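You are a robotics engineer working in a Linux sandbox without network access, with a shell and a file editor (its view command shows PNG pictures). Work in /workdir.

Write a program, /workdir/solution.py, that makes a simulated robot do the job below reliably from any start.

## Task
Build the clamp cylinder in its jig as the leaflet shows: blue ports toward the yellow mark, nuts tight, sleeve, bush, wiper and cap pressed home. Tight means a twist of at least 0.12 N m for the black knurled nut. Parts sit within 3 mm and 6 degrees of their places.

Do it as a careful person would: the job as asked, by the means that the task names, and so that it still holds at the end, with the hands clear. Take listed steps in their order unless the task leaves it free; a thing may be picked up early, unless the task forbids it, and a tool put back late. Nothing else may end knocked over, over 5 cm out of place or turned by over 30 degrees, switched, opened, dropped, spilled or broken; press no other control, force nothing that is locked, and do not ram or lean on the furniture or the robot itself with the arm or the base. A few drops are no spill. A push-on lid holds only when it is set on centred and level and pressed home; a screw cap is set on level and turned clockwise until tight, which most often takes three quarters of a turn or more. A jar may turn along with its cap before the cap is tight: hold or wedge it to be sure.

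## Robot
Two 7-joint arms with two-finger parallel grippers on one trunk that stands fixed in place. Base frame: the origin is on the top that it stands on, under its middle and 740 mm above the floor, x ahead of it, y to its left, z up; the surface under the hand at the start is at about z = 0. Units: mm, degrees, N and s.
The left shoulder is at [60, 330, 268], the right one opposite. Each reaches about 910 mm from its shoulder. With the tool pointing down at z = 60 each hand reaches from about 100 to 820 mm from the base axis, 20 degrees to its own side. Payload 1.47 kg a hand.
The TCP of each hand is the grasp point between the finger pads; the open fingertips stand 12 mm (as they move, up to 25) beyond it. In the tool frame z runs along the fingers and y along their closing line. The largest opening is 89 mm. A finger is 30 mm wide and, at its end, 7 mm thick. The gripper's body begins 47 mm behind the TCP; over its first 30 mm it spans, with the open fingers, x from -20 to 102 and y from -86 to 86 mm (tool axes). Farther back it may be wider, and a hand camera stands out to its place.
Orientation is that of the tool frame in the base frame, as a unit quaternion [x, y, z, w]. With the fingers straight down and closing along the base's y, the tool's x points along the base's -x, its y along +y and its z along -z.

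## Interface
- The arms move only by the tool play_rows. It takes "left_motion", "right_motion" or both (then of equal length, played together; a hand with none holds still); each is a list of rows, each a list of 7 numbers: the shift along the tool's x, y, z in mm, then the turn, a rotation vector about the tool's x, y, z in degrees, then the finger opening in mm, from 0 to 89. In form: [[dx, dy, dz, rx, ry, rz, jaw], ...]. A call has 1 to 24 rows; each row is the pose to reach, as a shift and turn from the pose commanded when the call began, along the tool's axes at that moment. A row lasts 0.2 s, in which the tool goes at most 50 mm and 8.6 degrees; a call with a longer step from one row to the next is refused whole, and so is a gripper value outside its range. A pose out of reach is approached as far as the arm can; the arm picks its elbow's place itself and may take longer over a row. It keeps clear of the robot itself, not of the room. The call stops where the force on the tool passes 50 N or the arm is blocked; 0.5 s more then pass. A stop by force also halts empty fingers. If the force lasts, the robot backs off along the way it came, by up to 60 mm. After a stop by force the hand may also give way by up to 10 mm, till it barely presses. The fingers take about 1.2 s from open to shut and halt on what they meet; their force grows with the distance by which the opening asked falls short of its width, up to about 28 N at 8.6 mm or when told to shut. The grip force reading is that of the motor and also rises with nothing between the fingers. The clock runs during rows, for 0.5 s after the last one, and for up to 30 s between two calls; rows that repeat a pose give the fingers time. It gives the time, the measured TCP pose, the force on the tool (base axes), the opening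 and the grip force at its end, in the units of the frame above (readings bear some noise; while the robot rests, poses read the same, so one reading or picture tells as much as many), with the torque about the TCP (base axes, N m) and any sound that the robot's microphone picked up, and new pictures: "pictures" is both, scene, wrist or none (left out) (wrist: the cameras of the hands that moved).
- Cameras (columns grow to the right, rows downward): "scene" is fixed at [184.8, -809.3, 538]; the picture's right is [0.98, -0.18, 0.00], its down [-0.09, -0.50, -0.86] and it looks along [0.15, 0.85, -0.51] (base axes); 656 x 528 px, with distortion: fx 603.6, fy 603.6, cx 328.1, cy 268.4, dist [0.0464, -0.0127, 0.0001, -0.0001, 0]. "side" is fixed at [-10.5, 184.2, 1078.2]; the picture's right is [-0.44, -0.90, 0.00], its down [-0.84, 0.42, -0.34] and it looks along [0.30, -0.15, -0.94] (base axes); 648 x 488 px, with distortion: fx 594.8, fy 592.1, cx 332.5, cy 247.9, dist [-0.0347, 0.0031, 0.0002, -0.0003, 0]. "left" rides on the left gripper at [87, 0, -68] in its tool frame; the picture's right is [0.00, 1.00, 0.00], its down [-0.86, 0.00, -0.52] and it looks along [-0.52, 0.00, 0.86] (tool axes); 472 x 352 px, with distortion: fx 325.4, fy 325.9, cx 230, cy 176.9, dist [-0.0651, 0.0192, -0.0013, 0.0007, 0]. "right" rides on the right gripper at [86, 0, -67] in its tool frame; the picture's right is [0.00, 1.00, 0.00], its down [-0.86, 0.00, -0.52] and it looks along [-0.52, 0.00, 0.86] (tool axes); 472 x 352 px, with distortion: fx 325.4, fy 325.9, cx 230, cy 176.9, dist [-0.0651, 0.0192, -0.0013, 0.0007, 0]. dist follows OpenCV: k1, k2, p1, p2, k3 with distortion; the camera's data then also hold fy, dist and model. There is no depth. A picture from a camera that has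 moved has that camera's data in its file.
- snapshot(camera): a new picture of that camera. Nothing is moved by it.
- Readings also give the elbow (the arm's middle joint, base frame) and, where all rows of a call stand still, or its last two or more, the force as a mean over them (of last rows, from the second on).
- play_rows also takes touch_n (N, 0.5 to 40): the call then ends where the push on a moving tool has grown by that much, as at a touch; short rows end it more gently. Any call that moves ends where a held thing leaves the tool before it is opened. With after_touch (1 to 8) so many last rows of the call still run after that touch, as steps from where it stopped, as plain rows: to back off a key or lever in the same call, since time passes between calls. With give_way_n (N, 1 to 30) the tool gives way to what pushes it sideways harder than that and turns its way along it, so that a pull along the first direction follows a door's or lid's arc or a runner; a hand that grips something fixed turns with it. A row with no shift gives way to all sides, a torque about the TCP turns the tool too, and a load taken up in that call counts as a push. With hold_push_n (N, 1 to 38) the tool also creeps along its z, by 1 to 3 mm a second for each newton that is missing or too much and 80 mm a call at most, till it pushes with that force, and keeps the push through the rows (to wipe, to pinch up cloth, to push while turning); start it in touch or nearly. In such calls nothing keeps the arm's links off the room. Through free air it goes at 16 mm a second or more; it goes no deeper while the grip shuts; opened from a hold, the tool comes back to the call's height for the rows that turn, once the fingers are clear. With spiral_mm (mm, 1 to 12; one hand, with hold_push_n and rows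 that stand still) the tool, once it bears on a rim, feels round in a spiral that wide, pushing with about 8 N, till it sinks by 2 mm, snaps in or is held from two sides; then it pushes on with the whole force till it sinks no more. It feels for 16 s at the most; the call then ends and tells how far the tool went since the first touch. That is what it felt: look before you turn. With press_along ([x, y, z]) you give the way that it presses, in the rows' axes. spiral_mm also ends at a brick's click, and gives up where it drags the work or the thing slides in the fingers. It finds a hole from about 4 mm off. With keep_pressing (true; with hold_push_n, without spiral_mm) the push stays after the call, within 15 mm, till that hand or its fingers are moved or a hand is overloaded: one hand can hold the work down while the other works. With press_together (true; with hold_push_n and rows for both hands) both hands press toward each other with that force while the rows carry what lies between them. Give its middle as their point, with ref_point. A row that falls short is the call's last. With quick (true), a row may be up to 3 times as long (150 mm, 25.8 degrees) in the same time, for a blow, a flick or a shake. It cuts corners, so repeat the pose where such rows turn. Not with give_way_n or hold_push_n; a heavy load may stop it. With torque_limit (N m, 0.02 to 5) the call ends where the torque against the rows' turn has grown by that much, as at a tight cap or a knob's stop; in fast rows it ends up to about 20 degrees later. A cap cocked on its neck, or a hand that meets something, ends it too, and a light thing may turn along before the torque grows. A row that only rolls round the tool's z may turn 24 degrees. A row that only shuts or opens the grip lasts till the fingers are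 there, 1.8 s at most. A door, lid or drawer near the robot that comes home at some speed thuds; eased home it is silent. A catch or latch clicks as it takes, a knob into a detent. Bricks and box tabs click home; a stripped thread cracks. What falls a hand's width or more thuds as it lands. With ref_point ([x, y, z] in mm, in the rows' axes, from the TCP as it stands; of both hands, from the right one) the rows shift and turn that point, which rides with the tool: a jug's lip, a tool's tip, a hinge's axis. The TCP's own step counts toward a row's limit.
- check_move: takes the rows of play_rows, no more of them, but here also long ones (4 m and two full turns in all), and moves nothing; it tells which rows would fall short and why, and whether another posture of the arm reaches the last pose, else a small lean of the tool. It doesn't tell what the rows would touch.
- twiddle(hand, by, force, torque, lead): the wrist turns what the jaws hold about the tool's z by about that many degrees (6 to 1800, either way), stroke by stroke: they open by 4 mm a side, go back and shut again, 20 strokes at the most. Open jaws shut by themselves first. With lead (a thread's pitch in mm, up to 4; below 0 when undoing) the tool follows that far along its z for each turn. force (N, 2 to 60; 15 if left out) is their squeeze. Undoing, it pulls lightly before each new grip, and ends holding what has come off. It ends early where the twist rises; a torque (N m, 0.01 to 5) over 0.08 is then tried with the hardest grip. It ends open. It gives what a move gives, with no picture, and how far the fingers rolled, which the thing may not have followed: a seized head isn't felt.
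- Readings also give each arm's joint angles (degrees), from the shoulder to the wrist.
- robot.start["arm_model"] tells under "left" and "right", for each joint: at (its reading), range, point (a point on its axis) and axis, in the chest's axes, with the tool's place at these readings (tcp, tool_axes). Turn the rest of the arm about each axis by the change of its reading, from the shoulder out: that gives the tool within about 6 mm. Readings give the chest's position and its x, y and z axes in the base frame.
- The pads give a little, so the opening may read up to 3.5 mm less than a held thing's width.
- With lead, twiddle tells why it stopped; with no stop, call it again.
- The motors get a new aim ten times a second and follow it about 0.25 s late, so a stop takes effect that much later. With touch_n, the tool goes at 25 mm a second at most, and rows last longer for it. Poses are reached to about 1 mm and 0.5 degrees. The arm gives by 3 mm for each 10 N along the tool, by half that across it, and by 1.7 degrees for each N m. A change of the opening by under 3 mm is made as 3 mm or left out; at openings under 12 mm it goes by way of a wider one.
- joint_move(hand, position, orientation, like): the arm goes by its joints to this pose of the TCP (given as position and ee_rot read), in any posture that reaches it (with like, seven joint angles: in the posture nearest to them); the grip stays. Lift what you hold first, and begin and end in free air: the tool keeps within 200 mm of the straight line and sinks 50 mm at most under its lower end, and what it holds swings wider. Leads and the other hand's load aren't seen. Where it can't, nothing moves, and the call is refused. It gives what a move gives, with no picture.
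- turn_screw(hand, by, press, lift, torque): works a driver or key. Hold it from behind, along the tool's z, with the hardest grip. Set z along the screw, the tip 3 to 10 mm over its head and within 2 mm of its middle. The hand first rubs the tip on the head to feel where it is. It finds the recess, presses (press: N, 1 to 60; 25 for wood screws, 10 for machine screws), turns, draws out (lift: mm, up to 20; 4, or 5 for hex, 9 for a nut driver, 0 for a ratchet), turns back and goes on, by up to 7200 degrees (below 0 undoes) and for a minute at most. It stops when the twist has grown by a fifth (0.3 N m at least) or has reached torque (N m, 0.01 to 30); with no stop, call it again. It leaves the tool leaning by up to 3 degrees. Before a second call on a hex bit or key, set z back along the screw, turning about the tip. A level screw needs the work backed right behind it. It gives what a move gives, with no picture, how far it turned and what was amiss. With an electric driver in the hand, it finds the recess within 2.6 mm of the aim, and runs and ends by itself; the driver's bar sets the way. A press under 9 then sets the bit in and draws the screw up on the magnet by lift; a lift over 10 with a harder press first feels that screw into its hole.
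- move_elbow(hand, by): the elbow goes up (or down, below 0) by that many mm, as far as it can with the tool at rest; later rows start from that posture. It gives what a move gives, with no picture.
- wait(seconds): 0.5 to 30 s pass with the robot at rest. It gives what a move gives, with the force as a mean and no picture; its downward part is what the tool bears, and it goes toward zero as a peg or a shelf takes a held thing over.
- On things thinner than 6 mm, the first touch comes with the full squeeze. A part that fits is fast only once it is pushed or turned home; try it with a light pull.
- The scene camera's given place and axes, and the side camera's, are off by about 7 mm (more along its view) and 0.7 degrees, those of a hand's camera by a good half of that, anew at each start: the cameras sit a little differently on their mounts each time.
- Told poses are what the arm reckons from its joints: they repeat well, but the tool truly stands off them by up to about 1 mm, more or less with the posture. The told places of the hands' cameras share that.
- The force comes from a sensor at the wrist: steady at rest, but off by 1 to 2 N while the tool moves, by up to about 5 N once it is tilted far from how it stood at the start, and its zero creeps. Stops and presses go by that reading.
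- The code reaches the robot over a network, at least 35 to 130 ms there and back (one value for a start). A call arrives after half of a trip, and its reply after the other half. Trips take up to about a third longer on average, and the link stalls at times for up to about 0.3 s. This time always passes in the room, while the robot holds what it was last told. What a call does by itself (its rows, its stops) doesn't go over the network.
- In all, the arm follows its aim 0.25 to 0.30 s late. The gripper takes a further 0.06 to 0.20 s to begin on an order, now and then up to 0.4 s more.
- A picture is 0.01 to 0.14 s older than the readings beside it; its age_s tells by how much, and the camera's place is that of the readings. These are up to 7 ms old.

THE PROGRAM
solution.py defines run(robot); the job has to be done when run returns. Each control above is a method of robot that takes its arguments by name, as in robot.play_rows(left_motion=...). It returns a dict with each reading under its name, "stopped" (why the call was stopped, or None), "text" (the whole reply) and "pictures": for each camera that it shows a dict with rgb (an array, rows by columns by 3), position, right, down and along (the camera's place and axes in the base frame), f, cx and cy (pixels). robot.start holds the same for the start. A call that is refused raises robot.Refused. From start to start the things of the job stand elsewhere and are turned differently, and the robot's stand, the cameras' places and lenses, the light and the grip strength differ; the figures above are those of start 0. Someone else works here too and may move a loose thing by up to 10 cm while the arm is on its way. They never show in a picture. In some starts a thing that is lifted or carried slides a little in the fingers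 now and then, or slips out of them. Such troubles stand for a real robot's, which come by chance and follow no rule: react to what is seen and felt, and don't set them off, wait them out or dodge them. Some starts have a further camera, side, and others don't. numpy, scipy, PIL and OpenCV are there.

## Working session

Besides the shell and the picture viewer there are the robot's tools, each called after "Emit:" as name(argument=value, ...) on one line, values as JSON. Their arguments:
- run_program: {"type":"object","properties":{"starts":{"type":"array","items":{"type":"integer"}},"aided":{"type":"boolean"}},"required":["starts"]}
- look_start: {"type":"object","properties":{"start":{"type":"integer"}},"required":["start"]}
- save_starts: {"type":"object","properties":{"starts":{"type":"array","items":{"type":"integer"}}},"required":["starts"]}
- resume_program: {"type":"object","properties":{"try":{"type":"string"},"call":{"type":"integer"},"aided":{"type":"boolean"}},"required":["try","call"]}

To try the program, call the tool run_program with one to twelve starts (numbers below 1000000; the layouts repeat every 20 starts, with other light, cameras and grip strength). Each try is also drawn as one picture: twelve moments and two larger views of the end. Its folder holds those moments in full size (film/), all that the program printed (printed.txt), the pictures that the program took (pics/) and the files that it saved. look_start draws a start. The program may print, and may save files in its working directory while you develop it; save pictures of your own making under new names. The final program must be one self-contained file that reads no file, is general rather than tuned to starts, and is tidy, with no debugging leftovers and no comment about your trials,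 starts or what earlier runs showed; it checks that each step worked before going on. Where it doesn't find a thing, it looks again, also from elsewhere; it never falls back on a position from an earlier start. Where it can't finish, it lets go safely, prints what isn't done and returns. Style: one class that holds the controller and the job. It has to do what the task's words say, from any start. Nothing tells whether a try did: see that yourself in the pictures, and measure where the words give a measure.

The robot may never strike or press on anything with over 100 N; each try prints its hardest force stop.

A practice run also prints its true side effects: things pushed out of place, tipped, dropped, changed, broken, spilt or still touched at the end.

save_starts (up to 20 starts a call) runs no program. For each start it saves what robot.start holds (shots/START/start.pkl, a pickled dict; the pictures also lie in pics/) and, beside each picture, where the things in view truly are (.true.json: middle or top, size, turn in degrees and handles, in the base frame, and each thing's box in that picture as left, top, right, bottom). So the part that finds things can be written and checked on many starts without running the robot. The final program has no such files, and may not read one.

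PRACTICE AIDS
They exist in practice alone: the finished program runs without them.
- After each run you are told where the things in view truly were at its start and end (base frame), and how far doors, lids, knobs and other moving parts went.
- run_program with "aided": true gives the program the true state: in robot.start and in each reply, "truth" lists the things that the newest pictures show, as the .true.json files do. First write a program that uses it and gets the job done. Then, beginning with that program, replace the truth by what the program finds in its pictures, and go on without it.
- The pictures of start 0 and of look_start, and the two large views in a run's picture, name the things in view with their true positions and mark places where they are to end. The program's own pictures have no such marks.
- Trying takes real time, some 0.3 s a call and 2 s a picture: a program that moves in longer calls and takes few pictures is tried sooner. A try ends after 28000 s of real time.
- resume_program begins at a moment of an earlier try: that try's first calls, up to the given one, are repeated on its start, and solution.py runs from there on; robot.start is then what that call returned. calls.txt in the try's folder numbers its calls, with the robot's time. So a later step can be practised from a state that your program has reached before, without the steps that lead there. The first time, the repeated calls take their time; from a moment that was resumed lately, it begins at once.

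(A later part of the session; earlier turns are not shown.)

Emit:
run_program(starts=[200,202,203,205,207,209,212,213,214,216,218,219], aided=false)

```text
start 200: the program ran to its end; ended at 1547 s after 868 calls; force stops 0; side effects: none; picture: runs/066_start200/film.png
truly, at the start (base frame, mm): end cover middle [300.0, 251.0, 59.0], turned 146.0 degrees; piston rod middle [589.0, 384.0, 13.0], turned 77.0 degrees; black gasket middle [374.0, 456.0, 28.0], turned -101.0 degrees; black gasket middle [358.0, 374.0, 28.0], turned -101.0 degrees; blue piston seal middle [286.0, 474.0, 29.0], turned -101.0 degrees; white guide ring middle [270.0, 391.0, 29.0], turned -101.0 degrees; dark piston plate middle [463.0, 439.0, 29.0], turned -101.0 degrees; cylinder barrel middle [482.0, 125.0, 28.0], turned -18.0 degrees; rod cover middle [453.0, -164.0, 14.0], turned -77.0 degrees; brass cushion sleeve middle [270.0, -333.0, 7.0], turned -102.0 degrees; bronze rod bush middle [318.0, -61.0, 12.0], turned 70.0 degrees; green wiper ring middle [320.0, -240.0, 30.0], turned -90.0 degrees; red thread cap middle [195.0, -151.0, 9.0], turned 123.0 degrees; black knurled nut middle [408.0, -292.0, 8.0], turned -137.0 degrees; black knurled nut middle [506.0, -287.0, 8.0], turned -173.0 degrees; black knurled nut middle [220.0, -350.0, 8.0], turned 81.0 degrees
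truly, at the end (base frame, mm): end cover middle [350.0, 50.0, 69.0], turned -90.0 degrees; piston rod middle [350.0, 50.0, 91.0], turned 143.0 degrees; black gasket middle [350.0, 51.0, 92.0], turned 95.0 degrees; black gasket middle [350.0, 50.0, 32.0], turned -82.0 degrees; blue piston seal middle [350.0, 50.0, 47.0], turned 103.0 degrees; white guide ring middle [350.0, 50.0, 53.0], turned 64.0 degrees; dark piston plate middle [350.0, 50.0, 59.0], turned 100.0 degrees; cylinder barrel middle [350.0, 50.0, 62.0], turned 28.0 degrees; rod cover middle [350.0, 50.0, 98.0], turned -90.0 degrees; brass cushion sleeve middle [350.0, 50.0, 70.0], turned -130.0 degrees; bronze rod bush middle [350.0, 50.0, 111.0], turned 92.0 degrees; green wiper ring middle [350.0, 50.0, 127.0], turned -30.0 degrees; red thread cap middle [350.0, 50.0, 151.0], turned 124.0 degrees; black knurled nut middle [372.0, 72.0, 122.0], turned 52.0 degrees; black knurled nut middle [372.0, 28.0, 122.0], turned -56.0 degrees; black knurled nut middle [328.0, 72.0, 122.0], turned 139.0 degrees
The cylinder is built.

start 202: the program ran to its end; ended at 1623 s after 879 calls; force stops 0; side effects: none; picture: runs/066_start202/film.png
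truly, at the start (base frame, mm): end cover middle [244.0, -1.0, 59.0], turned 107.0 degrees; piston rod middle [620.0, 104.0, 13.0], turned 72.0 degrees; black gasket middle [417.0, 242.0, 28.0], turned -95.0 degrees; black gasket middle [410.0, 159.0, 28.0], turned -95.0 degrees; blue piston seal middle [327.0, 250.0, 29.0], turned -95.0 degrees; white guide ring middle [320.0, 167.0, 29.0], turned -95.0 degrees; dark piston plate middle [507.0, 234.0, 29.0], turned -95.0 degrees; cylinder barrel middle [371.0, -211.0, 28.0], turned 54.0 degrees; rod cover middle [512.0, -530.0, 14.0], turned -112.0 degrees; brass cushion sleeve middle [218.0, -254.0, 7.0], turned 168.0 degrees; bronze rod bush middle [196.0, -347.0, 12.0], turned 170.0 degrees; green wiper ring middle [370.0, -390.0, 30.0], turned -90.0 degrees; red thread cap middle [393.0, -109.0, 19.0], turned 90.0 degrees; black knurled nut middle [250.0, -317.0, 7.0], turned 144.0 degrees; black knurled nut middle [298.0, -192.0, 8.0], turned 34.0 degrees; black knurled nut middle [259.0, -152.0, 8.0], turned -161.0 degrees
truly, at the end (base frame, mm): end cover middle [400.0, -100.0, 69.0], turned -90.0 degrees; piston rod middle [400.0, -100.0, 91.0], turned 6.0 degrees; black gasket middle [399.0, -99.0, 92.0], turned 172.0 degrees; black gasket middle [400.0, -100.0, 32.0], turned 172.0 degrees; blue piston seal middle [400.0, -100.0, 47.0], turned -113.0 degrees; white guide ring middle [400.0, -100.0, 53.0], turned -102.0 degrees; dark piston plate middle [400.0, -100.0, 59.0], turned -171.0 degrees; cylinder barrel middle [400.0, -100.0, 62.0], turned 37.0 degrees; rod cover middle [400.0, -100.0, 98.0], turned -90.0 degrees; brass cushion sleeve middle [400.0, -100.0, 70.0], turned 142.0 degrees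; bronze rod bush middle [400.0, -100.0, 111.0], turned 166.0 degrees; green wiper ring middle [400.0, -100.0, 127.0], turned -48.0 degrees; red thread cap middle [400.0, -100.0, 151.0], turned 60.0 degrees; black knurled nut middle [422.0, -122.0, 122.0], turned 126.0 degrees; black knurled nut middle [422.0, -78.0, 122.0], turned 4.0 degrees; black knurled nut middle [378.0, -78.0, 122.0], turned 56.0 degrees
The cylinder is built.

start 203: the program ran to its end; ended at 2028 s after 1113 calls; force stops 0; side effects: none; picture: runs/066_start203/film.png
truly, at the start (base frame, mm): end cover middle [265.0, 307.0, 59.0], turned 163.0 degrees; piston rod middle [106.0, 130.0, 64.0], turned 35.0 degrees; black gasket middle [270.0, 549.0, 28.0], turned -103.0 degrees; black gasket middle [250.0, 467.0, 28.0], turned -103.0 degrees; blue piston seal middle [182.0, 570.0, 29.0], turned -103.0 degrees; white guide ring middle [163.0, 488.0, 29.0], turned -103.0 degrees; dark piston plate middle [357.0, 528.0, 29.0], turned -103.0 degrees; cylinder barrel middle [362.0, 105.0, 28.0], turned -149.0 degrees; rod cover middle [369.0, 1.0, 14.0], turned -55.0 degrees; brass cushion sleeve middle [178.0, 42.0, 7.0], turned 173.0 degrees; bronze rod bush middle [7.0, -221.0, 12.0], turned -45.0 degrees; green wiper ring middle [216.0, -138.0, 30.0], turned -89.0 degrees; red thread cap middle [87.0, -236.0, 9.0], turned -99.0 degrees; black knurled nut middle [374.0, 191.0, 8.0], turned -97.0 degrees; black knurled nut middle [411.0, -108.0, 8.0], turned -85.0 degrees; black knurled nut middle [290.0, 36.0, 8.0], turned -3.0 degrees
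truly, at the end (base frame, mm): end cover middle [250.0, 150.0, 69.0], turned -90.0 degrees; piston rod middle [250.0, 151.0, 91.0], turned 56.0 degrees; black gasket middle [250.0, 151.0, 92.0], turned -88.0 degrees; black gasket middle [250.0, 150.0, 32.0], turned -86.0 degrees; blue piston seal middle [250.0, 151.0, 47.0], turned -111.0 degrees; white guide ring middle [250.0, 151.0, 53.0], turned -171.0 degrees; dark piston plate middle [250.0, 151.0, 59.0], turned -109.0 degrees; cylinder barrel middle [250.0, 150.0, 62.0], turned -121.0 degrees; rod cover middle [250.0, 151.0, 98.0], turned -90.0 degrees; brass cushion sleeve middle [250.0, 151.0, 70.0], turned 164.0 degrees; bronze rod bush middle [250.0, 151.0, 111.0], turned -163.0 degrees; green wiper ring middle [250.0, 151.0, 127.0], turned -132.0 degrees; red thread cap middle [250.0, 151.0, 150.0], turned -158.0 degrees; black knurled nut middle [228.0, 128.0, 122.0], turned -62.0 degrees; black knurled nut middle [272.0, 172.0, 122.0], turned 47.0 degrees; black knurled nut middle [272.0, 128.0, 122.0], turned -97.0 degrees
In doubt: the blue seal did not lie flat.
In doubt: the white ring did not lie flat.
The cylinder is built.

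start 205: the program ran to its end; ended at 1765 s after 941 calls; force stops 0; side effects: none; picture: runs/066_start205/film.png
truly, at the start (base frame, mm): end cover middle [526.0, 271.0, 59.0], turned -13.0 degrees; piston rod middle [359.0, 232.0, 64.0], turned -166.0 degrees; black gasket middle [302.0, 472.0, 28.0], turned -105.0 degrees; black gasket middle [279.0, 391.0, 28.0], turned -105.0 degrees; blue piston seal middle [215.0, 496.0, 29.0], turned -105.0 degrees; white guide ring middle [192.0, 415.0, 29.0], turned -105.0 degrees; dark piston plate middle [388.0, 448.0, 29.0], turned -105.0 degrees; cylinder barrel middle [546.0, 29.0, 28.0], turned 17.0 degrees; rod cover middle [545.0, 120.0, 14.0], turned 3.0 degrees; brass cushion sleeve middle [229.0, -185.0, 7.0], turned -179.0 degrees; bronze rod bush middle [434.0, 225.0, 12.0], turned 30.0 degrees; green wiper ring middle [412.0, -209.0, 30.0], turned -116.0 degrees; red thread cap middle [342.0, -331.0, 9.0], turned -52.0 degrees; black knurled nut middle [211.0, 90.0, 8.0], turned 91.0 degrees; black knurled nut middle [304.0, -190.0, 8.0], turned 128.0 degrees; black knurled nut middle [409.0, 107.0, 18.0], turned -37.0 degrees
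truly, at the end (base frame, mm): end cover middle [400.0, 100.0, 69.0], turned -90.0 degrees; piston rod middle [400.0, 100.0, 91.0], turned -160.0 degrees; black gasket middle [401.0, 101.0, 92.0], turned -90.0 degrees; black gasket middle [400.0, 100.0, 32.0], turned -92.0 degrees; dark piston plate middle [401.0, 101.0, 59.0], turned -115.0 degrees; cylinder barrel middle [400.0, 100.0, 62.0], turned 48.0 degrees; rod cover middle [400.0, 101.0, 98.0], turned -90.0 degrees; brass cushion sleeve middle [400.0, 100.0, 70.0], turned 172.0 degrees; bronze rod bush middle [400.0, 101.0, 111.0], turned 16.0 degrees; green wiper ring middle [400.0, 101.0, 127.0], turned -85.0 degrees; red thread cap middle [400.0, 100.0, 150.0], turned -6.0 degrees; black knurled nut middle [422.0, 78.0, 122.0], turned -156.0 degrees; black knurled nut middle [378.0, 122.0, 122.0], turned 162.0 degrees; black knurled nut middle [378.0, 78.0, 122.0], turned -150.0 degrees; black knurled nut middle [422.0, 122.0, 122.0], turned 32.0 degrees; grey parts board middle [286.0, 433.0, 13.0], turned -105.0 degrees
The cylinder is built.

start 207: the program ran to its end; ended at 1906 s after 1026 calls; force stops 0; side effects: none; picture: runs/066_start207/film.png
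truly, at the start (base frame, mm): end cover middle [433.0, 387.0, 59.0], turned 167.0 degrees; piston rod middle [492.0, 255.0, 64.0], turned 81.0 degrees; black gasket middle [381.0, 577.0, 28.0], turned -85.0 degrees; black gasket middle [388.0, 493.0, 28.0], turned -85.0 degrees; blue piston seal middle [291.0, 570.0, 29.0], turned -85.0 degrees; white guide ring middle [298.0, 486.0, 29.0], turned -85.0 degrees; dark piston plate middle [471.0, 584.0, 29.0], turned -85.0 degrees; cylinder barrel middle [537.0, 158.0, 28.0], turned -106.0 degrees; rod cover middle [462.0, 1.0, 14.0], turned 128.0 degrees; brass cushion sleeve middle [345.0, 323.0, 7.0], turned 46.0 degrees; bronze rod bush middle [196.0, 265.0, 12.0], turned 120.0 degrees; green wiper ring middle [295.0, -105.0, 30.0], turned -92.0 degrees; red thread cap middle [555.0, 26.0, 9.0], turned 9.0 degrees; black knurled nut middle [449.0, 142.0, 18.0], turned -36.0 degrees; black knurled nut middle [208.0, 75.0, 8.0], turned -38.0 degrees; black knurled nut middle [256.0, 109.0, 8.0], turned 134.0 degrees
truly, at the end (base frame, mm): end cover middle [400.0, 200.0, 69.0], turned -90.0 degrees; piston rod middle [400.0, 200.0, 91.0], turned 94.0 degrees; black gasket middle [400.0, 200.0, 32.0], turned -113.0 degrees; black gasket middle [400.0, 201.0, 92.0], turned -109.0 degrees; blue piston seal middle [400.0, 200.0, 47.0], turned -124.0 degrees; white guide ring middle [400.0, 200.0, 53.0], turned -167.0 degrees; dark piston plate middle [401.0, 200.0, 59.0], turned -107.0 degrees; cylinder barrel middle [400.0, 200.0, 62.0], turned -92.0 degrees; rod cover middle [400.0, 201.0, 98.0], turned -91.0 degrees; brass cushion sleeve middle [400.0, 200.0, 70.0], turned 21.0 degrees; bronze rod bush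 middle [400.0, 201.0, 111.0], turned 138.0 degrees; green wiper ring middle [400.0, 201.0, 127.0], turned -46.0 degrees; red thread cap middle [400.0, 200.0, 150.0], turned 23.0 degrees; black knurled nut middle [378.0, 222.0, 122.0], turned 58.0 degrees; black knurled nut middle [378.0, 178.0, 122.0], turned -97.0 degrees; black knurled nut middle [422.0, 178.0, 122.0], turned -92.0 degrees
The cylinder is built.

start 209: the program ran to its end; ended at 1548 s after 856 calls; force stops 0; side effects: none; picture: runs/066_start209/film.png
truly, at the start (base frame, mm): end cover middle [311.0, 322.0, 59.0], turned -113.0 degrees; piston rod middle [136.0, 540.0, 64.0], turned -166.0 degrees; black gasket middle [416.0, 531.0, 28.0], turned -102.0 degrees; black gasket middle [397.0, 449.0, 28.0], turned -102.0 degrees; blue piston seal middle [328.0, 550.0, 29.0], turned -102.0 degrees; white guide ring middle [310.0, 468.0, 29.0], turned -102.0 degrees; dark piston plate middle [503.0, 512.0, 29.0], turned -102.0 degrees; cylinder barrel middle [480.0, 236.0, 28.0], turned -56.0 degrees; rod cover middle [468.0, 24.0, 14.0], turned 5.0 degrees; brass cushion sleeve middle [290.0, 40.0, 10.0], turned 68.0 degrees; bronze rod bush middle [393.0, -203.0, 12.0], turned 15.0 degrees; green wiper ring middle [210.0, -46.0, 30.0], turned -112.0 degrees; red thread cap middle [523.0, -156.0, 9.0], turned -42.0 degrees; black knurled nut middle [484.0, 121.0, 8.0], turned -89.0 degrees; black knurled nut middle [343.0, 83.0, 18.0], turned -27.0 degrees; black knurled nut middle [170.0, 143.0, 8.0], turned 72.0 degrees
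truly, at the end (base frame, mm): end cover middle [350.0, 150.0, 69.0], turned -90.0 degrees; piston rod middle [350.0, 150.0, 91.0], turned 71.0 degrees; black gasket middle [350.0, 151.0, 92.0], turned -88.0 degrees; black gasket middle [350.0, 150.0, 32.0], turned -87.0 degrees; blue piston seal middle [350.0, 151.0, 47.0], turned -110.0 degrees; white guide ring middle [350.0, 151.0, 53.0], turned -110.0 degrees; dark piston plate middle [350.0, 151.0, 59.0], turned -110.0 degrees; cylinder barrel middle [350.0, 150.0, 62.0], turned -41.0 degrees; rod cover middle [350.0, 151.0, 98.0], turned -90.0 degrees; brass cushion sleeve middle [350.0, 150.0, 70.0], turned 179.0 degrees; bronze rod bush middle [350.0, 151.0, 111.0], turned 45.0 degrees; green wiper ring middle [350.0, 151.0, 127.0], turned -70.0 degrees; red thread cap middle [351.0, 150.0, 151.0], turned 24.0 degrees; black knurled nut middle [328.0, 128.0, 122.0], turned -98.0 degrees; black knurled nut middle [372.0, 128.0, 122.0], turned -98.0 degrees; black knurled nut middle [372.0, 172.0, 122.0], turned -13.0 degrees
The cylinder is built.

start 212: the program ran to its end; ended at 1800 s after 924 calls; force stops 0; side effects: none; picture: runs/066_start212/film.png
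truly, at the start (base frame, mm): end cover middle [253.0, -153.0, 59.0], turned 19.0 degrees; piston rod middle [349.0, -71.0, 64.0], turned -113.0 degrees; black gasket middle [246.0, 173.0, 28.0], turned -67.0 degrees; black gasket middle [279.0, 95.0, 28.0], turned -67.0 degrees; blue piston seal middle [163.0, 138.0, 29.0], turned -67.0 degrees; white guide ring middle [196.0, 60.0, 29.0], turned -67.0 degrees; dark piston plate middle [329.0, 208.0, 29.0], turned -67.0 degrees; cylinder barrel middle [200.0, -408.0, 28.0], turned 99.0 degrees; rod cover middle [462.0, -374.0, 14.0], turned -114.0 degrees; brass cushion sleeve middle [232.0, -572.0, 7.0], turned 68.0 degrees; bronze rod bush middle [243.0, -227.0, 12.0], turned -144.0 degrees; green wiper ring middle [370.0, -490.0, 30.0], turned -90.0 degrees; red thread cap middle [394.0, -199.0, 19.0], turned 79.0 degrees; black knurled nut middle [480.0, -202.0, 8.0], turned 125.0 degrees; black knurled nut middle [284.0, -622.0, 8.0], turned 126.0 degrees; black knurled nut middle [379.0, -396.0, 26.0], turned 175.0 degrees
truly, at the end (base frame, mm): end cover middle [400.0, -200.0, 69.0], turned -90.0 degrees; piston rod middle [400.0, -200.0, 91.0], turned -162.0 degrees; black gasket middle [400.0, -200.0, 92.0], turned -80.0 degrees; black gasket middle [400.0, -200.0, 32.0], turned -100.0 degrees; blue piston seal middle [401.0, -200.0, 47.0], turned -71.0 degrees; white guide ring middle [401.0, -200.0, 53.0], turned -112.0 degrees; dark piston plate middle [401.0, -200.0, 59.0], turned -103.0 degrees; cylinder barrel middle [400.0, -200.0, 62.0], turned 151.0 degrees; rod cover middle [401.0, -199.0, 98.0], turned -91.0 degrees; brass cushion sleeve middle [400.0, -200.0, 70.0], turned 130.0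 degrees; bronze rod bush middle [401.0, -199.0, 111.0], turned 167.0 degrees; green wiper ring middle [401.0, -199.0, 127.0], turned -47.0 degrees; red thread cap middle [401.0, -200.0, 151.0], turned 93.0 degrees; black knurled nut middle [422.0, -178.0, 122.0], turned 3.0 degrees; black knurled nut middle [378.0, -222.0, 122.0], turned -107.0 degrees; black knurled nut middle [378.0, -178.0, 122.0], turned 72.0 degrees
The cylinder is built.

start 213: the program ran to its end; ended at 1846 s after 1043 calls; force stops 0; side effects: none; picture: runs/066_start213/film.png
truly, at the start (base frame, mm): end cover middle [536.0, 385.0, 59.0], turned 9.0 degrees; piston rod middle [533.0, 221.0, 64.0], turned -158.0 degrees; black gasket middle [330.0, 350.0, 28.0], turned -107.0 degrees; black gasket middle [306.0, 269.0, 28.0], turned -107.0 degrees; blue piston seal middle [244.0, 376.0, 29.0], turned -107.0 degrees; white guide ring middle [219.0, 295.0, 29.0], turned -107.0 degrees; dark piston plate middle [416.0, 323.0, 29.0], turned -107.0 degrees; cylinder barrel middle [212.0, 102.0, 28.0], turned -112.0 degrees; rod cover middle [554.0, -53.0, 14.0], turned -78.0 degrees; brass cushion sleeve middle [429.0, -253.0, 7.0], turned 176.0 degrees; bronze rod bush middle [509.0, 141.0, 12.0], turned 64.0 degrees; green wiper ring middle [370.0, -190.0, 30.0], turned -90.0 degrees; red thread cap middle [253.0, -95.0, 8.0], turned 110.0 degrees; black knurled nut middle [251.0, -177.0, 8.0], turned 111.0 degrees; black knurled nut middle [513.0, 12.0, 8.0], turned 62.0 degrees; black knurled nut middle [376.0, -308.0, 8.0], turned 1.0 degrees
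truly, at the end (base frame, mm): end cover middle [400.0, 100.0, 69.0], turned -90.0 degrees; piston rod middle [400.0, 101.0, 91.0], turned -146.0 degrees; black gasket middle [400.0, 101.0, 92.0], turned -92.0 degrees; black gasket middle [400.0, 100.0, 32.0], turned -3.0 degrees; blue piston seal middle [400.0, 101.0, 47.0], turned -95.0 degrees; white guide ring middle [400.0, 101.0, 53.0], turned -77.0 degrees; dark piston plate middle [400.0, 101.0, 59.0], turned -104.0 degrees; cylinder barrel middle [400.0, 100.0, 62.0], turned -98.0 degrees; rod cover middle [400.0, 101.0, 98.0], turned -90.0 degrees; bronze rod bush middle [400.0, 101.0, 111.0], turned 48.0 degrees; green wiper ring middle [400.0, 101.0, 127.0], turned -59.0 degrees; red thread cap middle [400.0, 101.0, 150.0], turned 23.0 degrees; black knurled nut middle [422.0, 122.0, 122.0], turned 2.0 degrees; black knurled nut middle [378.0, 78.0, 122.0], turned -130.0 degrees; black knurled nut middle [378.0, 122.0, 122.0], turned 170.0 degrees; black knurled nut middle [422.0, 78.0, 122.0], turned -110.0 degrees
The cylinder is built.

start 214: the program ran to its end; ended at 1940 s after 1083 calls; force stops 0; side effects: none; picture: runs/066_start214/film.png
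truly, at the start (base frame, mm): end cover middle [209.0, 313.0, 59.0], turned -72.0 degrees; piston rod middle [435.0, 102.0, 64.0], turned -143.0 degrees; black gasket middle [295.0, 541.0, 28.0], turned -64.0 degrees; black gasket middle [331.0, 465.0, 28.0], turned -64.0 degrees; blue piston seal middle [214.0, 501.0, 29.0], turned -64.0 degrees; white guide ring middle [250.0, 426.0, 29.0], turned -64.0 degrees; dark piston plate middle [376.0, 580.0, 29.0], turned -64.0 degrees; cylinder barrel middle [157.0, 75.0, 28.0], turned -31.0 degrees; rod cover middle [403.0, -47.0, 14.0], turned -41.0 degrees; brass cushion sleeve middle [133.0, -59.0, 7.0], turned 104.0 degrees; bronze rod bush middle [157.0, 198.0, 12.0], turned -68.0 degrees; green wiper ring middle [265.0, -129.0, 30.0], turned -89.0 degrees; red thread cap middle [226.0, -110.0, 27.0], turned -167.0 degrees; black knurled nut middle [199.0, 248.0, 8.0], turned -11.0 degrees; black knurled nut middle [323.0, -112.0, 8.0], turned -70.0 degrees; black knurled nut middle [287.0, 144.0, 18.0], turned -138.0 degrees
truly, at the end (base frame, mm): end cover middle [300.0, 150.0, 69.0], turned -90.0 degrees; piston rod middle [301.0, 150.0, 91.0], turned -100.0 degrees; black gasket middle [300.0, 150.0, 92.0], turned -98.0 degrees; black gasket middle [300.0, 150.0, 32.0], turned -101.0 degrees; blue piston seal middle [301.0, 150.0, 47.0], turned -108.0 degrees; white guide ring middle [301.0, 150.0, 53.0], turned 42.0 degrees; dark piston plate middle [301.0, 150.0, 59.0], turned -106.0 degrees; cylinder barrel middle [300.0, 150.0, 62.0], turned -15.0 degrees; rod cover middle [300.0, 150.0, 98.0], turned -91.0 degrees; brass cushion sleeve middle [301.0, 150.0, 70.0], turned 137.0 degrees; bronze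 rod bush middle [300.0, 150.0, 111.0], turned -12.0 degrees; green wiper ring middle [300.0, 150.0, 127.0], turned -99.0 degrees; red thread cap middle [301.0, 150.0, 150.0], turned -85.0 degrees; black knurled nut middle [278.0, 128.0, 122.0], turned -106.0 degrees; black knurled nut middle [322.0, 128.0, 122.0], turned -64.0 degrees; black knurled nut middle [278.0, 172.0, 122.0], turned 57.0 degrees
The cylinder is built.

start 216: the program ran to its end; ended at 1654 s after 819 calls; force stops 0; side effects: none; picture: runs/066_start216/film.png
truly, at the start (base frame, mm): end cover middle [345.0, 29.0, 59.0], turned 146.0 degrees; piston rod middle [451.0, 28.0, 64.0], turned 172.0 degrees; black gasket middle [397.0, 276.0, 28.0], turned -68.0 degrees; black gasket middle [428.0, 198.0, 28.0], turned -68.0 degrees; blue piston seal middle [313.0, 243.0, 29.0], turned -68.0 degrees; white guide ring middle [344.0, 165.0, 29.0], turned -68.0 degrees; dark piston plate middle [480.0, 309.0, 29.0], turned -68.0 degrees; cylinder barrel middle [529.0, -95.0, 28.0], turned -33.0 degrees; rod cover middle [242.0, -193.0, 14.0], turned -94.0 degrees; brass cushion sleeve middle [257.0, -432.0, 7.0], turned -45.0 degrees; bronze rod bush middle [397.0, -540.0, 12.0], turned 140.0 degrees; green wiper ring middle [400.0, -417.0, 30.0], turned -91.0 degrees; red thread cap middle [504.0, -274.0, 9.0], turned -58.0 degrees; black knurled nut middle [381.0, -230.0, 8.0], turned -159.0 degrees; black knurled nut middle [308.0, -311.0, 26.0], turned -1.0 degrees; black knurled nut middle [244.0, -96.0, 8.0], turned -142.0 degrees
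truly, at the end (base frame, mm): end cover middle [400.0, -100.0, 69.0], turned -90.0 degrees; piston rod middle [400.0, -100.0, 91.0], turned 122.0 degrees; black gasket middle [400.0, -100.0, 92.0], turned -171.0 degrees; black gasket middle [400.0, -100.0, 32.0], turned -170.0 degrees; blue piston seal middle [400.0, -100.0, 47.0], turned -106.0 degrees; dark piston plate middle [400.0, -100.0, 59.0], turned -177.0 degrees; cylinder barrel middle [400.0, -100.0, 62.0], turned -62.0 degrees; rod cover middle [400.0, -100.0, 98.0], turned -91.0 degrees; brass cushion sleeve middle [400.0, -100.0, 70.0], turned 139.0 degrees; bronze rod bush middle [400.0, -100.0, 111.0], turned -149.0 degrees; green wiper ring middle [400.0, -100.0, 127.0], turned -45.0 degrees; red thread cap middle [400.0, -100.0, 150.0], turned -58.0 degrees; black knurled nut middle [378.0, -78.0, 122.0], turned 79.0 degrees; black knurled nut middle [422.0, -122.0, 122.0], turned -96.0 degrees; black knurled nut middle [422.0, -78.0, 122.0], turned 46.0 degrees; black knurled nut middle [378.0, -122.0, 122.0], turned -85.0 degrees
The cylinder is built.

start 218: the program ran to its end; ended at 1615 s after 870 calls; force stops 0; side effects: none; picture: runs/066_start218/film.png
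truly, at the start (base frame, mm): end cover middle [494.0, -141.0, 59.0], turned 142.0 degrees; piston rod middle [282.0, 247.0, 64.0], turned -6.0 degrees; black gasket middle [197.0, -28.0, 28.0], turned -21.0 degrees; black gasket middle [275.0, -58.0, 28.0], turned -21.0 degrees; blue piston seal middle [164.0, -112.0, 29.0], turned -21.0 degrees; white guide ring middle [243.0, -142.0, 29.0], turned -21.0 degrees; dark piston plate middle [229.0, 56.0, 29.0], turned -21.0 degrees; cylinder barrel middle [637.0, 156.0, 28.0], turned -98.0 degrees; rod cover middle [751.0, 195.0, 14.0], turned -52.0 degrees; brass cushion sleeve middle [574.0, -49.0, 7.0], turned 174.0 degrees; bronze rod bush middle [618.0, -42.0, 12.0], turned 95.0 degrees; green wiper ring middle [839.0, 13.0, 30.0], turned -12.0 degrees; red thread cap middle [658.0, 79.0, 9.0], turned 57.0 degrees; black knurled nut middle [609.0, 60.0, 18.0], turned -15.0 degrees; black knurled nut middle [557.0, 145.0, 7.0], turned 47.0 degrees; black knurled nut middle [798.0, 78.0, 7.0], turned 80.0 degrees
truly, at the end (base frame, mm): end cover middle [550.0, 50.0, 69.0], turned 0.0 degrees; piston rod middle [550.0, 50.0, 91.0], turned -23.0 degrees; black gasket middle [550.0, 50.0, 92.0], turned 81.0 degrees; black gasket middle [550.0, 50.0, 32.0], turned -100.0 degrees; blue piston seal middle [550.0, 50.0, 47.0], turned -72.0 degrees; white guide ring middle [550.0, 50.0, 53.0], turned 72.0 degrees; dark piston plate middle [551.0, 50.0, 59.0], turned -78.0 degrees; cylinder barrel middle [550.0, 50.0, 62.0], turned -80.0 degrees; rod cover middle [550.0, 50.0, 98.0], turned 0.0 degrees; brass cushion sleeve middle [550.0, 50.0, 70.0], turned 172.0 degrees; bronze rod bush middle [550.0, 50.0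, 111.0], turned 125.0 degrees; green wiper ring middle [550.0, 50.0, 127.0], turned 25.0 degrees; red thread cap middle [551.0, 50.0, 151.0], turned 57.0 degrees; black knurled nut middle [528.0, 72.0, 122.0], turned 98.0 degrees; black knurled nut middle [528.0, 28.0, 122.0], turned -2.0 degrees; black knurled nut middle [572.0, 72.0, 122.0], turned 142.0 degrees
The cylinder is built.

start 219: the program ran to its end; ended at 1582 s after 882 calls; force stops 0; side effects: none; picture: runs/066_start219/film.png
truly, at the start (base frame, mm): end cover middle [497.0, 321.0, 59.0], turned -67.0 degrees; piston rod middle [574.0, 609.0, 64.0], turned 109.0 degrees; black gasket middle [278.0, 583.0, 28.0], turned -80.0 degrees; black gasket middle [293.0, 501.0, 28.0], turned -80.0 degrees; blue piston seal middle [189.0, 567.0, 29.0], turned -80.0 degrees; white guide ring middle [204.0, 485.0, 29.0], turned -80.0 degrees; dark piston plate middle [366.0, 599.0, 29.0], turned -80.0 degrees; cylinder barrel middle [546.0, 178.0, 28.0], turned -153.0 degrees; rod cover middle [511.0, -9.0, 14.0], turned 114.0 degrees; brass cushion sleeve middle [386.0, 333.0, 7.0], turned 144.0 degrees; bronze rod bush middle [445.0, -128.0, 12.0], turned 62.0 degrees; green wiper ring middle [339.0, -62.0, 30.0], turned -88.0 degrees; red thread cap middle [354.0, 203.0, 18.0], turned -139.0 degrees; black knurled nut middle [398.0, -98.0, 7.0], turned 44.0 degrees; black knurled nut middle [437.0, 91.0, 8.0], turned 130.0 degrees; black knurled nut middle [508.0, -156.0, 8.0], turned 108.0 degrees
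truly, at the end (base frame, mm): end cover middle [400.0, 200.0, 69.0], turned -90.0 degrees; piston rod middle [400.0, 200.0, 91.0], turned 76.0 degrees; black gasket middle [400.0, 200.0, 92.0], turned -99.0 degrees; black gasket middle [400.0, 200.0, 32.0], turned -103.0 degrees; blue piston seal middle [400.0, 200.0, 47.0], turned -108.0 degrees; white guide ring middle [401.0, 200.0, 53.0], turned -18.0 degrees; dark piston plate middle [401.0, 200.0, 59.0], turned -108.0 degrees; cylinder barrel middle [400.0, 200.0, 62.0], turned -139.0 degrees; rod cover middle [400.0, 200.0, 98.0], turned -91.0 degrees; brass cushion sleeve middle [400.0, 200.0, 70.0], turned 139.0 degrees; bronze rod bush middle [400.0, 200.0, 111.0], turned 84.0 degrees; green wiper ring middle [400.0, 200.0, 127.0], turned -43.0 degrees; red thread cap middle [400.0, 200.0, 150.0], turned -156.0 degrees; black knurled nut middle [422.0, 222.0, 122.0], turned -131.0 degrees; black knurled nut middle [378.0, 178.0, 122.0], turned -96.0 degrees; black knurled nut middle [378.0, 222.0, 122.0], turned 12.0 degrees
The cylinder is built.
```

```bash
cd /workdir && ls runs/066_start205 && ls runs/066_start205/pics | wc -l && ls runs/066_start205/pics | tail -5 && grep -i twiddle runs/066_start205/calls.txt | head -12 | cut -c1-300; head -5 runs/066_start205/calls.txt | cut -c1-300
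```

```text
calls.txt
film
film.png
pics
printed.txt
solution.py
184
971_right.png
973_right.json
973_right.png
993_right.json
993_right.png
731 1292.7 s twiddle
739 1321.9 s twiddle
747 1357.1 s twiddle
755 1392.0 s twiddle
763 1418.0 s twiddle
771 1441.7 s twiddle
779 1468.2 s twiddle
787 1490.3 s twiddle
795 1517.0 s twiddle
803 1541.7 s twiddle
811 1565.4 s twiddle
819 1586.8 s twiddle
1 6.3 s joint_move
2 8.0 s joint_move
3 8.1 s snapshot
4 10.3 s joint_move
5 10.4 s snapshot
```

View /workdir/runs/066_start205/film.png

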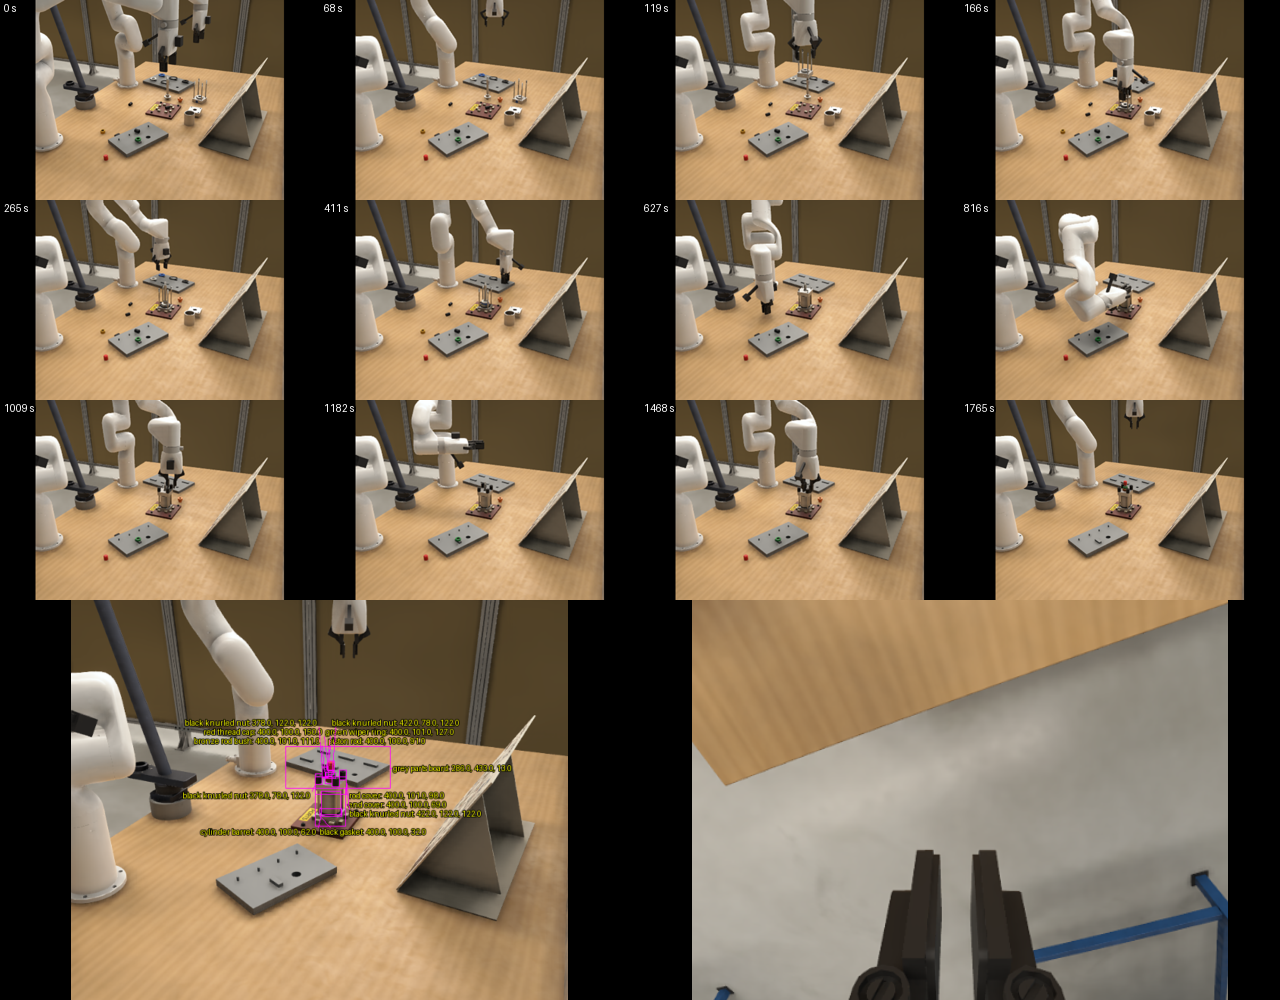

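```bash
cd /workdir && ls runs/066_start205/film; for d in runs/066_start*; do echo $d twiddles $(grep -c twiddle $d/calls.txt) pics $(ls $d/pics/*.png | wc -l); done; for d in runs/065_start* runs/064_start* runs/062_start*; do echo $d $(grep "tighten ->" $d/log.txt | awk '{print $3}'); done; cat runs/066_start205/pics/993_right.json | head -c 600
```

```text
00_0s.png
01_68s.png
02_119s.png
03_166s.png
04_265s.png
05_411s.png
06_627s.png
07_816s.png
08_1009s.png
09_1182s.png
10_1468s.png
11_1765s.png
runs/066_start200 twiddles 8 pics 84
runs/066_start202 twiddles 12 pics 84
runs/066_start203 twiddles 12 pics 95
runs/066_start205 twiddles 12 pics 92
runs/066_start207 twiddles 8 pics 141
runs/066_start209 twiddles 12 pics 83
runs/066_start212 twiddles 12 pics 88
runs/066_start213 twiddles 12 pics 99
runs/066_start214 twiddles 12 pics 103
runs/066_start216 twiddles 14 pics 79
runs/066_start218 twiddles 8 pics 85
runs/066_start219 twiddles 8 pics 91
runs/065_start120 119.00 143.00 176.00 147.00 10.00 21.00 44.00 11.00 10.00 21.00 44.00 10.00
runs/065_start121 173.00 163.00 144.00 145.00 44.00 43.00 54.00 53.00 53.00 43.00 42.00 1.00
runs/065_start122
runs/065_start123 157.00 122.00 167.00 143.00 21.00 20.00 43.00 10.00 21.00 21.00 43.00 10.00
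runs/065_start126 202.00 134.00 148.00 142.00 11.00 21.00 21.00 2.00
runs/065_start129 162.00 149.00 153.00 153.00 1.00 22.00 44.00 2.00 2.00 45.00 38.00 11.00
runs/065_start132 144.00 165.00 164.00 153.00 20.00 43.00 1.00 53.00 21.00 35.00 1.00 46.00
runs/065_start133 149.00 124.00 143.00 153.00 17.00 1.00 43.00 44.00 17.00 10.00 2.00 38.00
runs/065_start135 145.00 167.00 143.00 152.00 20.00 44.00 43.00 44.00 20.00 47.00 43.00 43.00
runs/065_start136 169.00 154.00 149.00 170.00 21.00 20.00 21.00 44.00 21.00 44.00 21.00 45.00
runs/065_start137 145.00 124.00 148.00 147.00 21.00 1.00 11.00 10.00
runs/065_start138 119.00 140.00 149.00 167.00 10.00 20.00 10.00 21.00
runs/064_start104 162.00 152.00 175.00 150.00 53.00 21.00 43.00 17.00 47.00 43.00 43.00 20.00
runs/064_start105 172.00 168.00 143.00 154.00 48.00 44.00 2.00 2.00 48.00 45.00 1.00 154.00
runs/064_start106 173.00 142.00 144.00 138.00 10.00 20.00 21.00 10.00
runs/064_start107 164.00 143.00 132.00 145.00 20.00 21.00 21.00 10.00
runs/064_start108 145.00 164.00 116.00 153.00 21.00 21.00 55.00 11.00 21.00 44.00 1.00 11.00
runs/064_start110 151.00 121.00 169.00 151.00 21.00 2.00 37.00 10.00
runs/064_start111 125.00 119.00 150.00 146.00 21.00 1.00 63.00 11.00 21.00 11.00 1.00 11.00
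runs/064_start112 146.00 167.00 165.00 155.00 21.00 44.00 1.00 54.00 21.00 54.00 1.00 1.00
runs/064_start114 172.00 177.00 183.00 144.00 53.00 1.00 1.00 10.00 47.00 1.00 1.00 10.00
runs/064_start119 166.00 141.00 187.00 146.00 21.00 20.00 47.00 10.00 21.00 44.00 48.00 10.00
runs/062_start80 152.00 90.00 131.00 125.00 22.00 55.00 21.00 10.00 21.00 11.00 21.00 10.00
runs/062_start81 166.00 122.00 145.00 145.00 44.00 1.00 36.00 46.00 44.00 10.00 47.00 46.00
runs/062_start82 123.00 117.00 173.00 168.00 21.00 10.00 44.00 44.00 21.00 10.00 43.00 43.00
runs/062_start83 177.00 123.00 168.00 143.00 1.00 17.00 44.00 10.00 1.00 44.00 37.00 10.00
runs/062_start84 162.00 118.00 168.00 150.00 1.00 20.00 43.00 10.00 1.00 21.00 44.00 10.00
runs/062_start85 178.00 168.00 143.00 153.00 54.00 44.00 43.00 1.00 46.00 44.00 1.00 1.00
runs/062_start86 175.00 134.00 147.00 141.00 11.00 20.00 21.00 10.00
runs/062_start87
runs/062_start88 144.00 123.00 153.00 152.00 11.00 11.00 43.00 10.00 11.00 20.00 1.00 11.00
runs/062_start89 167.00 147.00 152.00 151.00 10.00 43.00 44.00 10.00 10.00 43.00 44.00 10.00
runs/062_start93 147.00 126.00 143.00 153.00 21.00 10.00 43.00 44.00 21.00 10.00 1.00 44.00
runs/062_start94 173.00 178.00 183.00 145.00 36.00 1.00 1.00 10.00
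{"position": [196.3, 100.1, 258.0], "right": [-0.0032, 1.0, 0.0008], "down": [0.4054, 0.0005, 0.9142], "along": [0.9142, 0.0032, -0.4054], "f": 325.4, "cx": 230.0, "cy": 176.9, "fy": 325.9, "dist": [-0.0651, 0.0192, -0.0013, 0.0007, 0], "model": "radial", "age_s": 0.045}
```

```bash
cd /workdir && cat > tmp/endm.py <<'E'
import glob,cv2,numpy as np,os,re
runs=sorted(glob.glob('/workdir/runs/066_start*'))
def tile(ims,cols,w,h):
    ims=[cv2.resize(i,(w,h),interpolation=cv2.INTER_AREA) for i in ims]
    while len(ims)%cols: ims.append(np.zeros((h,w,3),np.uint8))
    return np.vstack([np.hstack(ims[k:k+cols]) for k in range(0,len(ims),cols)])
A=[];B=[]
for r in runs:
    im=cv2.imread(sorted(glob.glob(r+'/film/*.png'))[-1]); cv2.putText(im,r[-3:],(8,36),0,1.2,(255,255,255),3); A.append(im)
    p=sorted(glob.glob(r+'/pics/*.png'),key=lambda f:int(os.path.basename(f).split('_')[0]))[-1]
    im=cv2.imread(p); cv2.putText(im,r[-3:],(8,30),0,1,(255,255,255),2); B.append(im)
cv2.imwrite('/workdir/tmp/endA.png',tile(A,4,470,378)); cv2.imwrite('/workdir/tmp/endB.png',tile(B,4,472,352))
E
python3 tmp/endm.py
```

```text
(no output)
```

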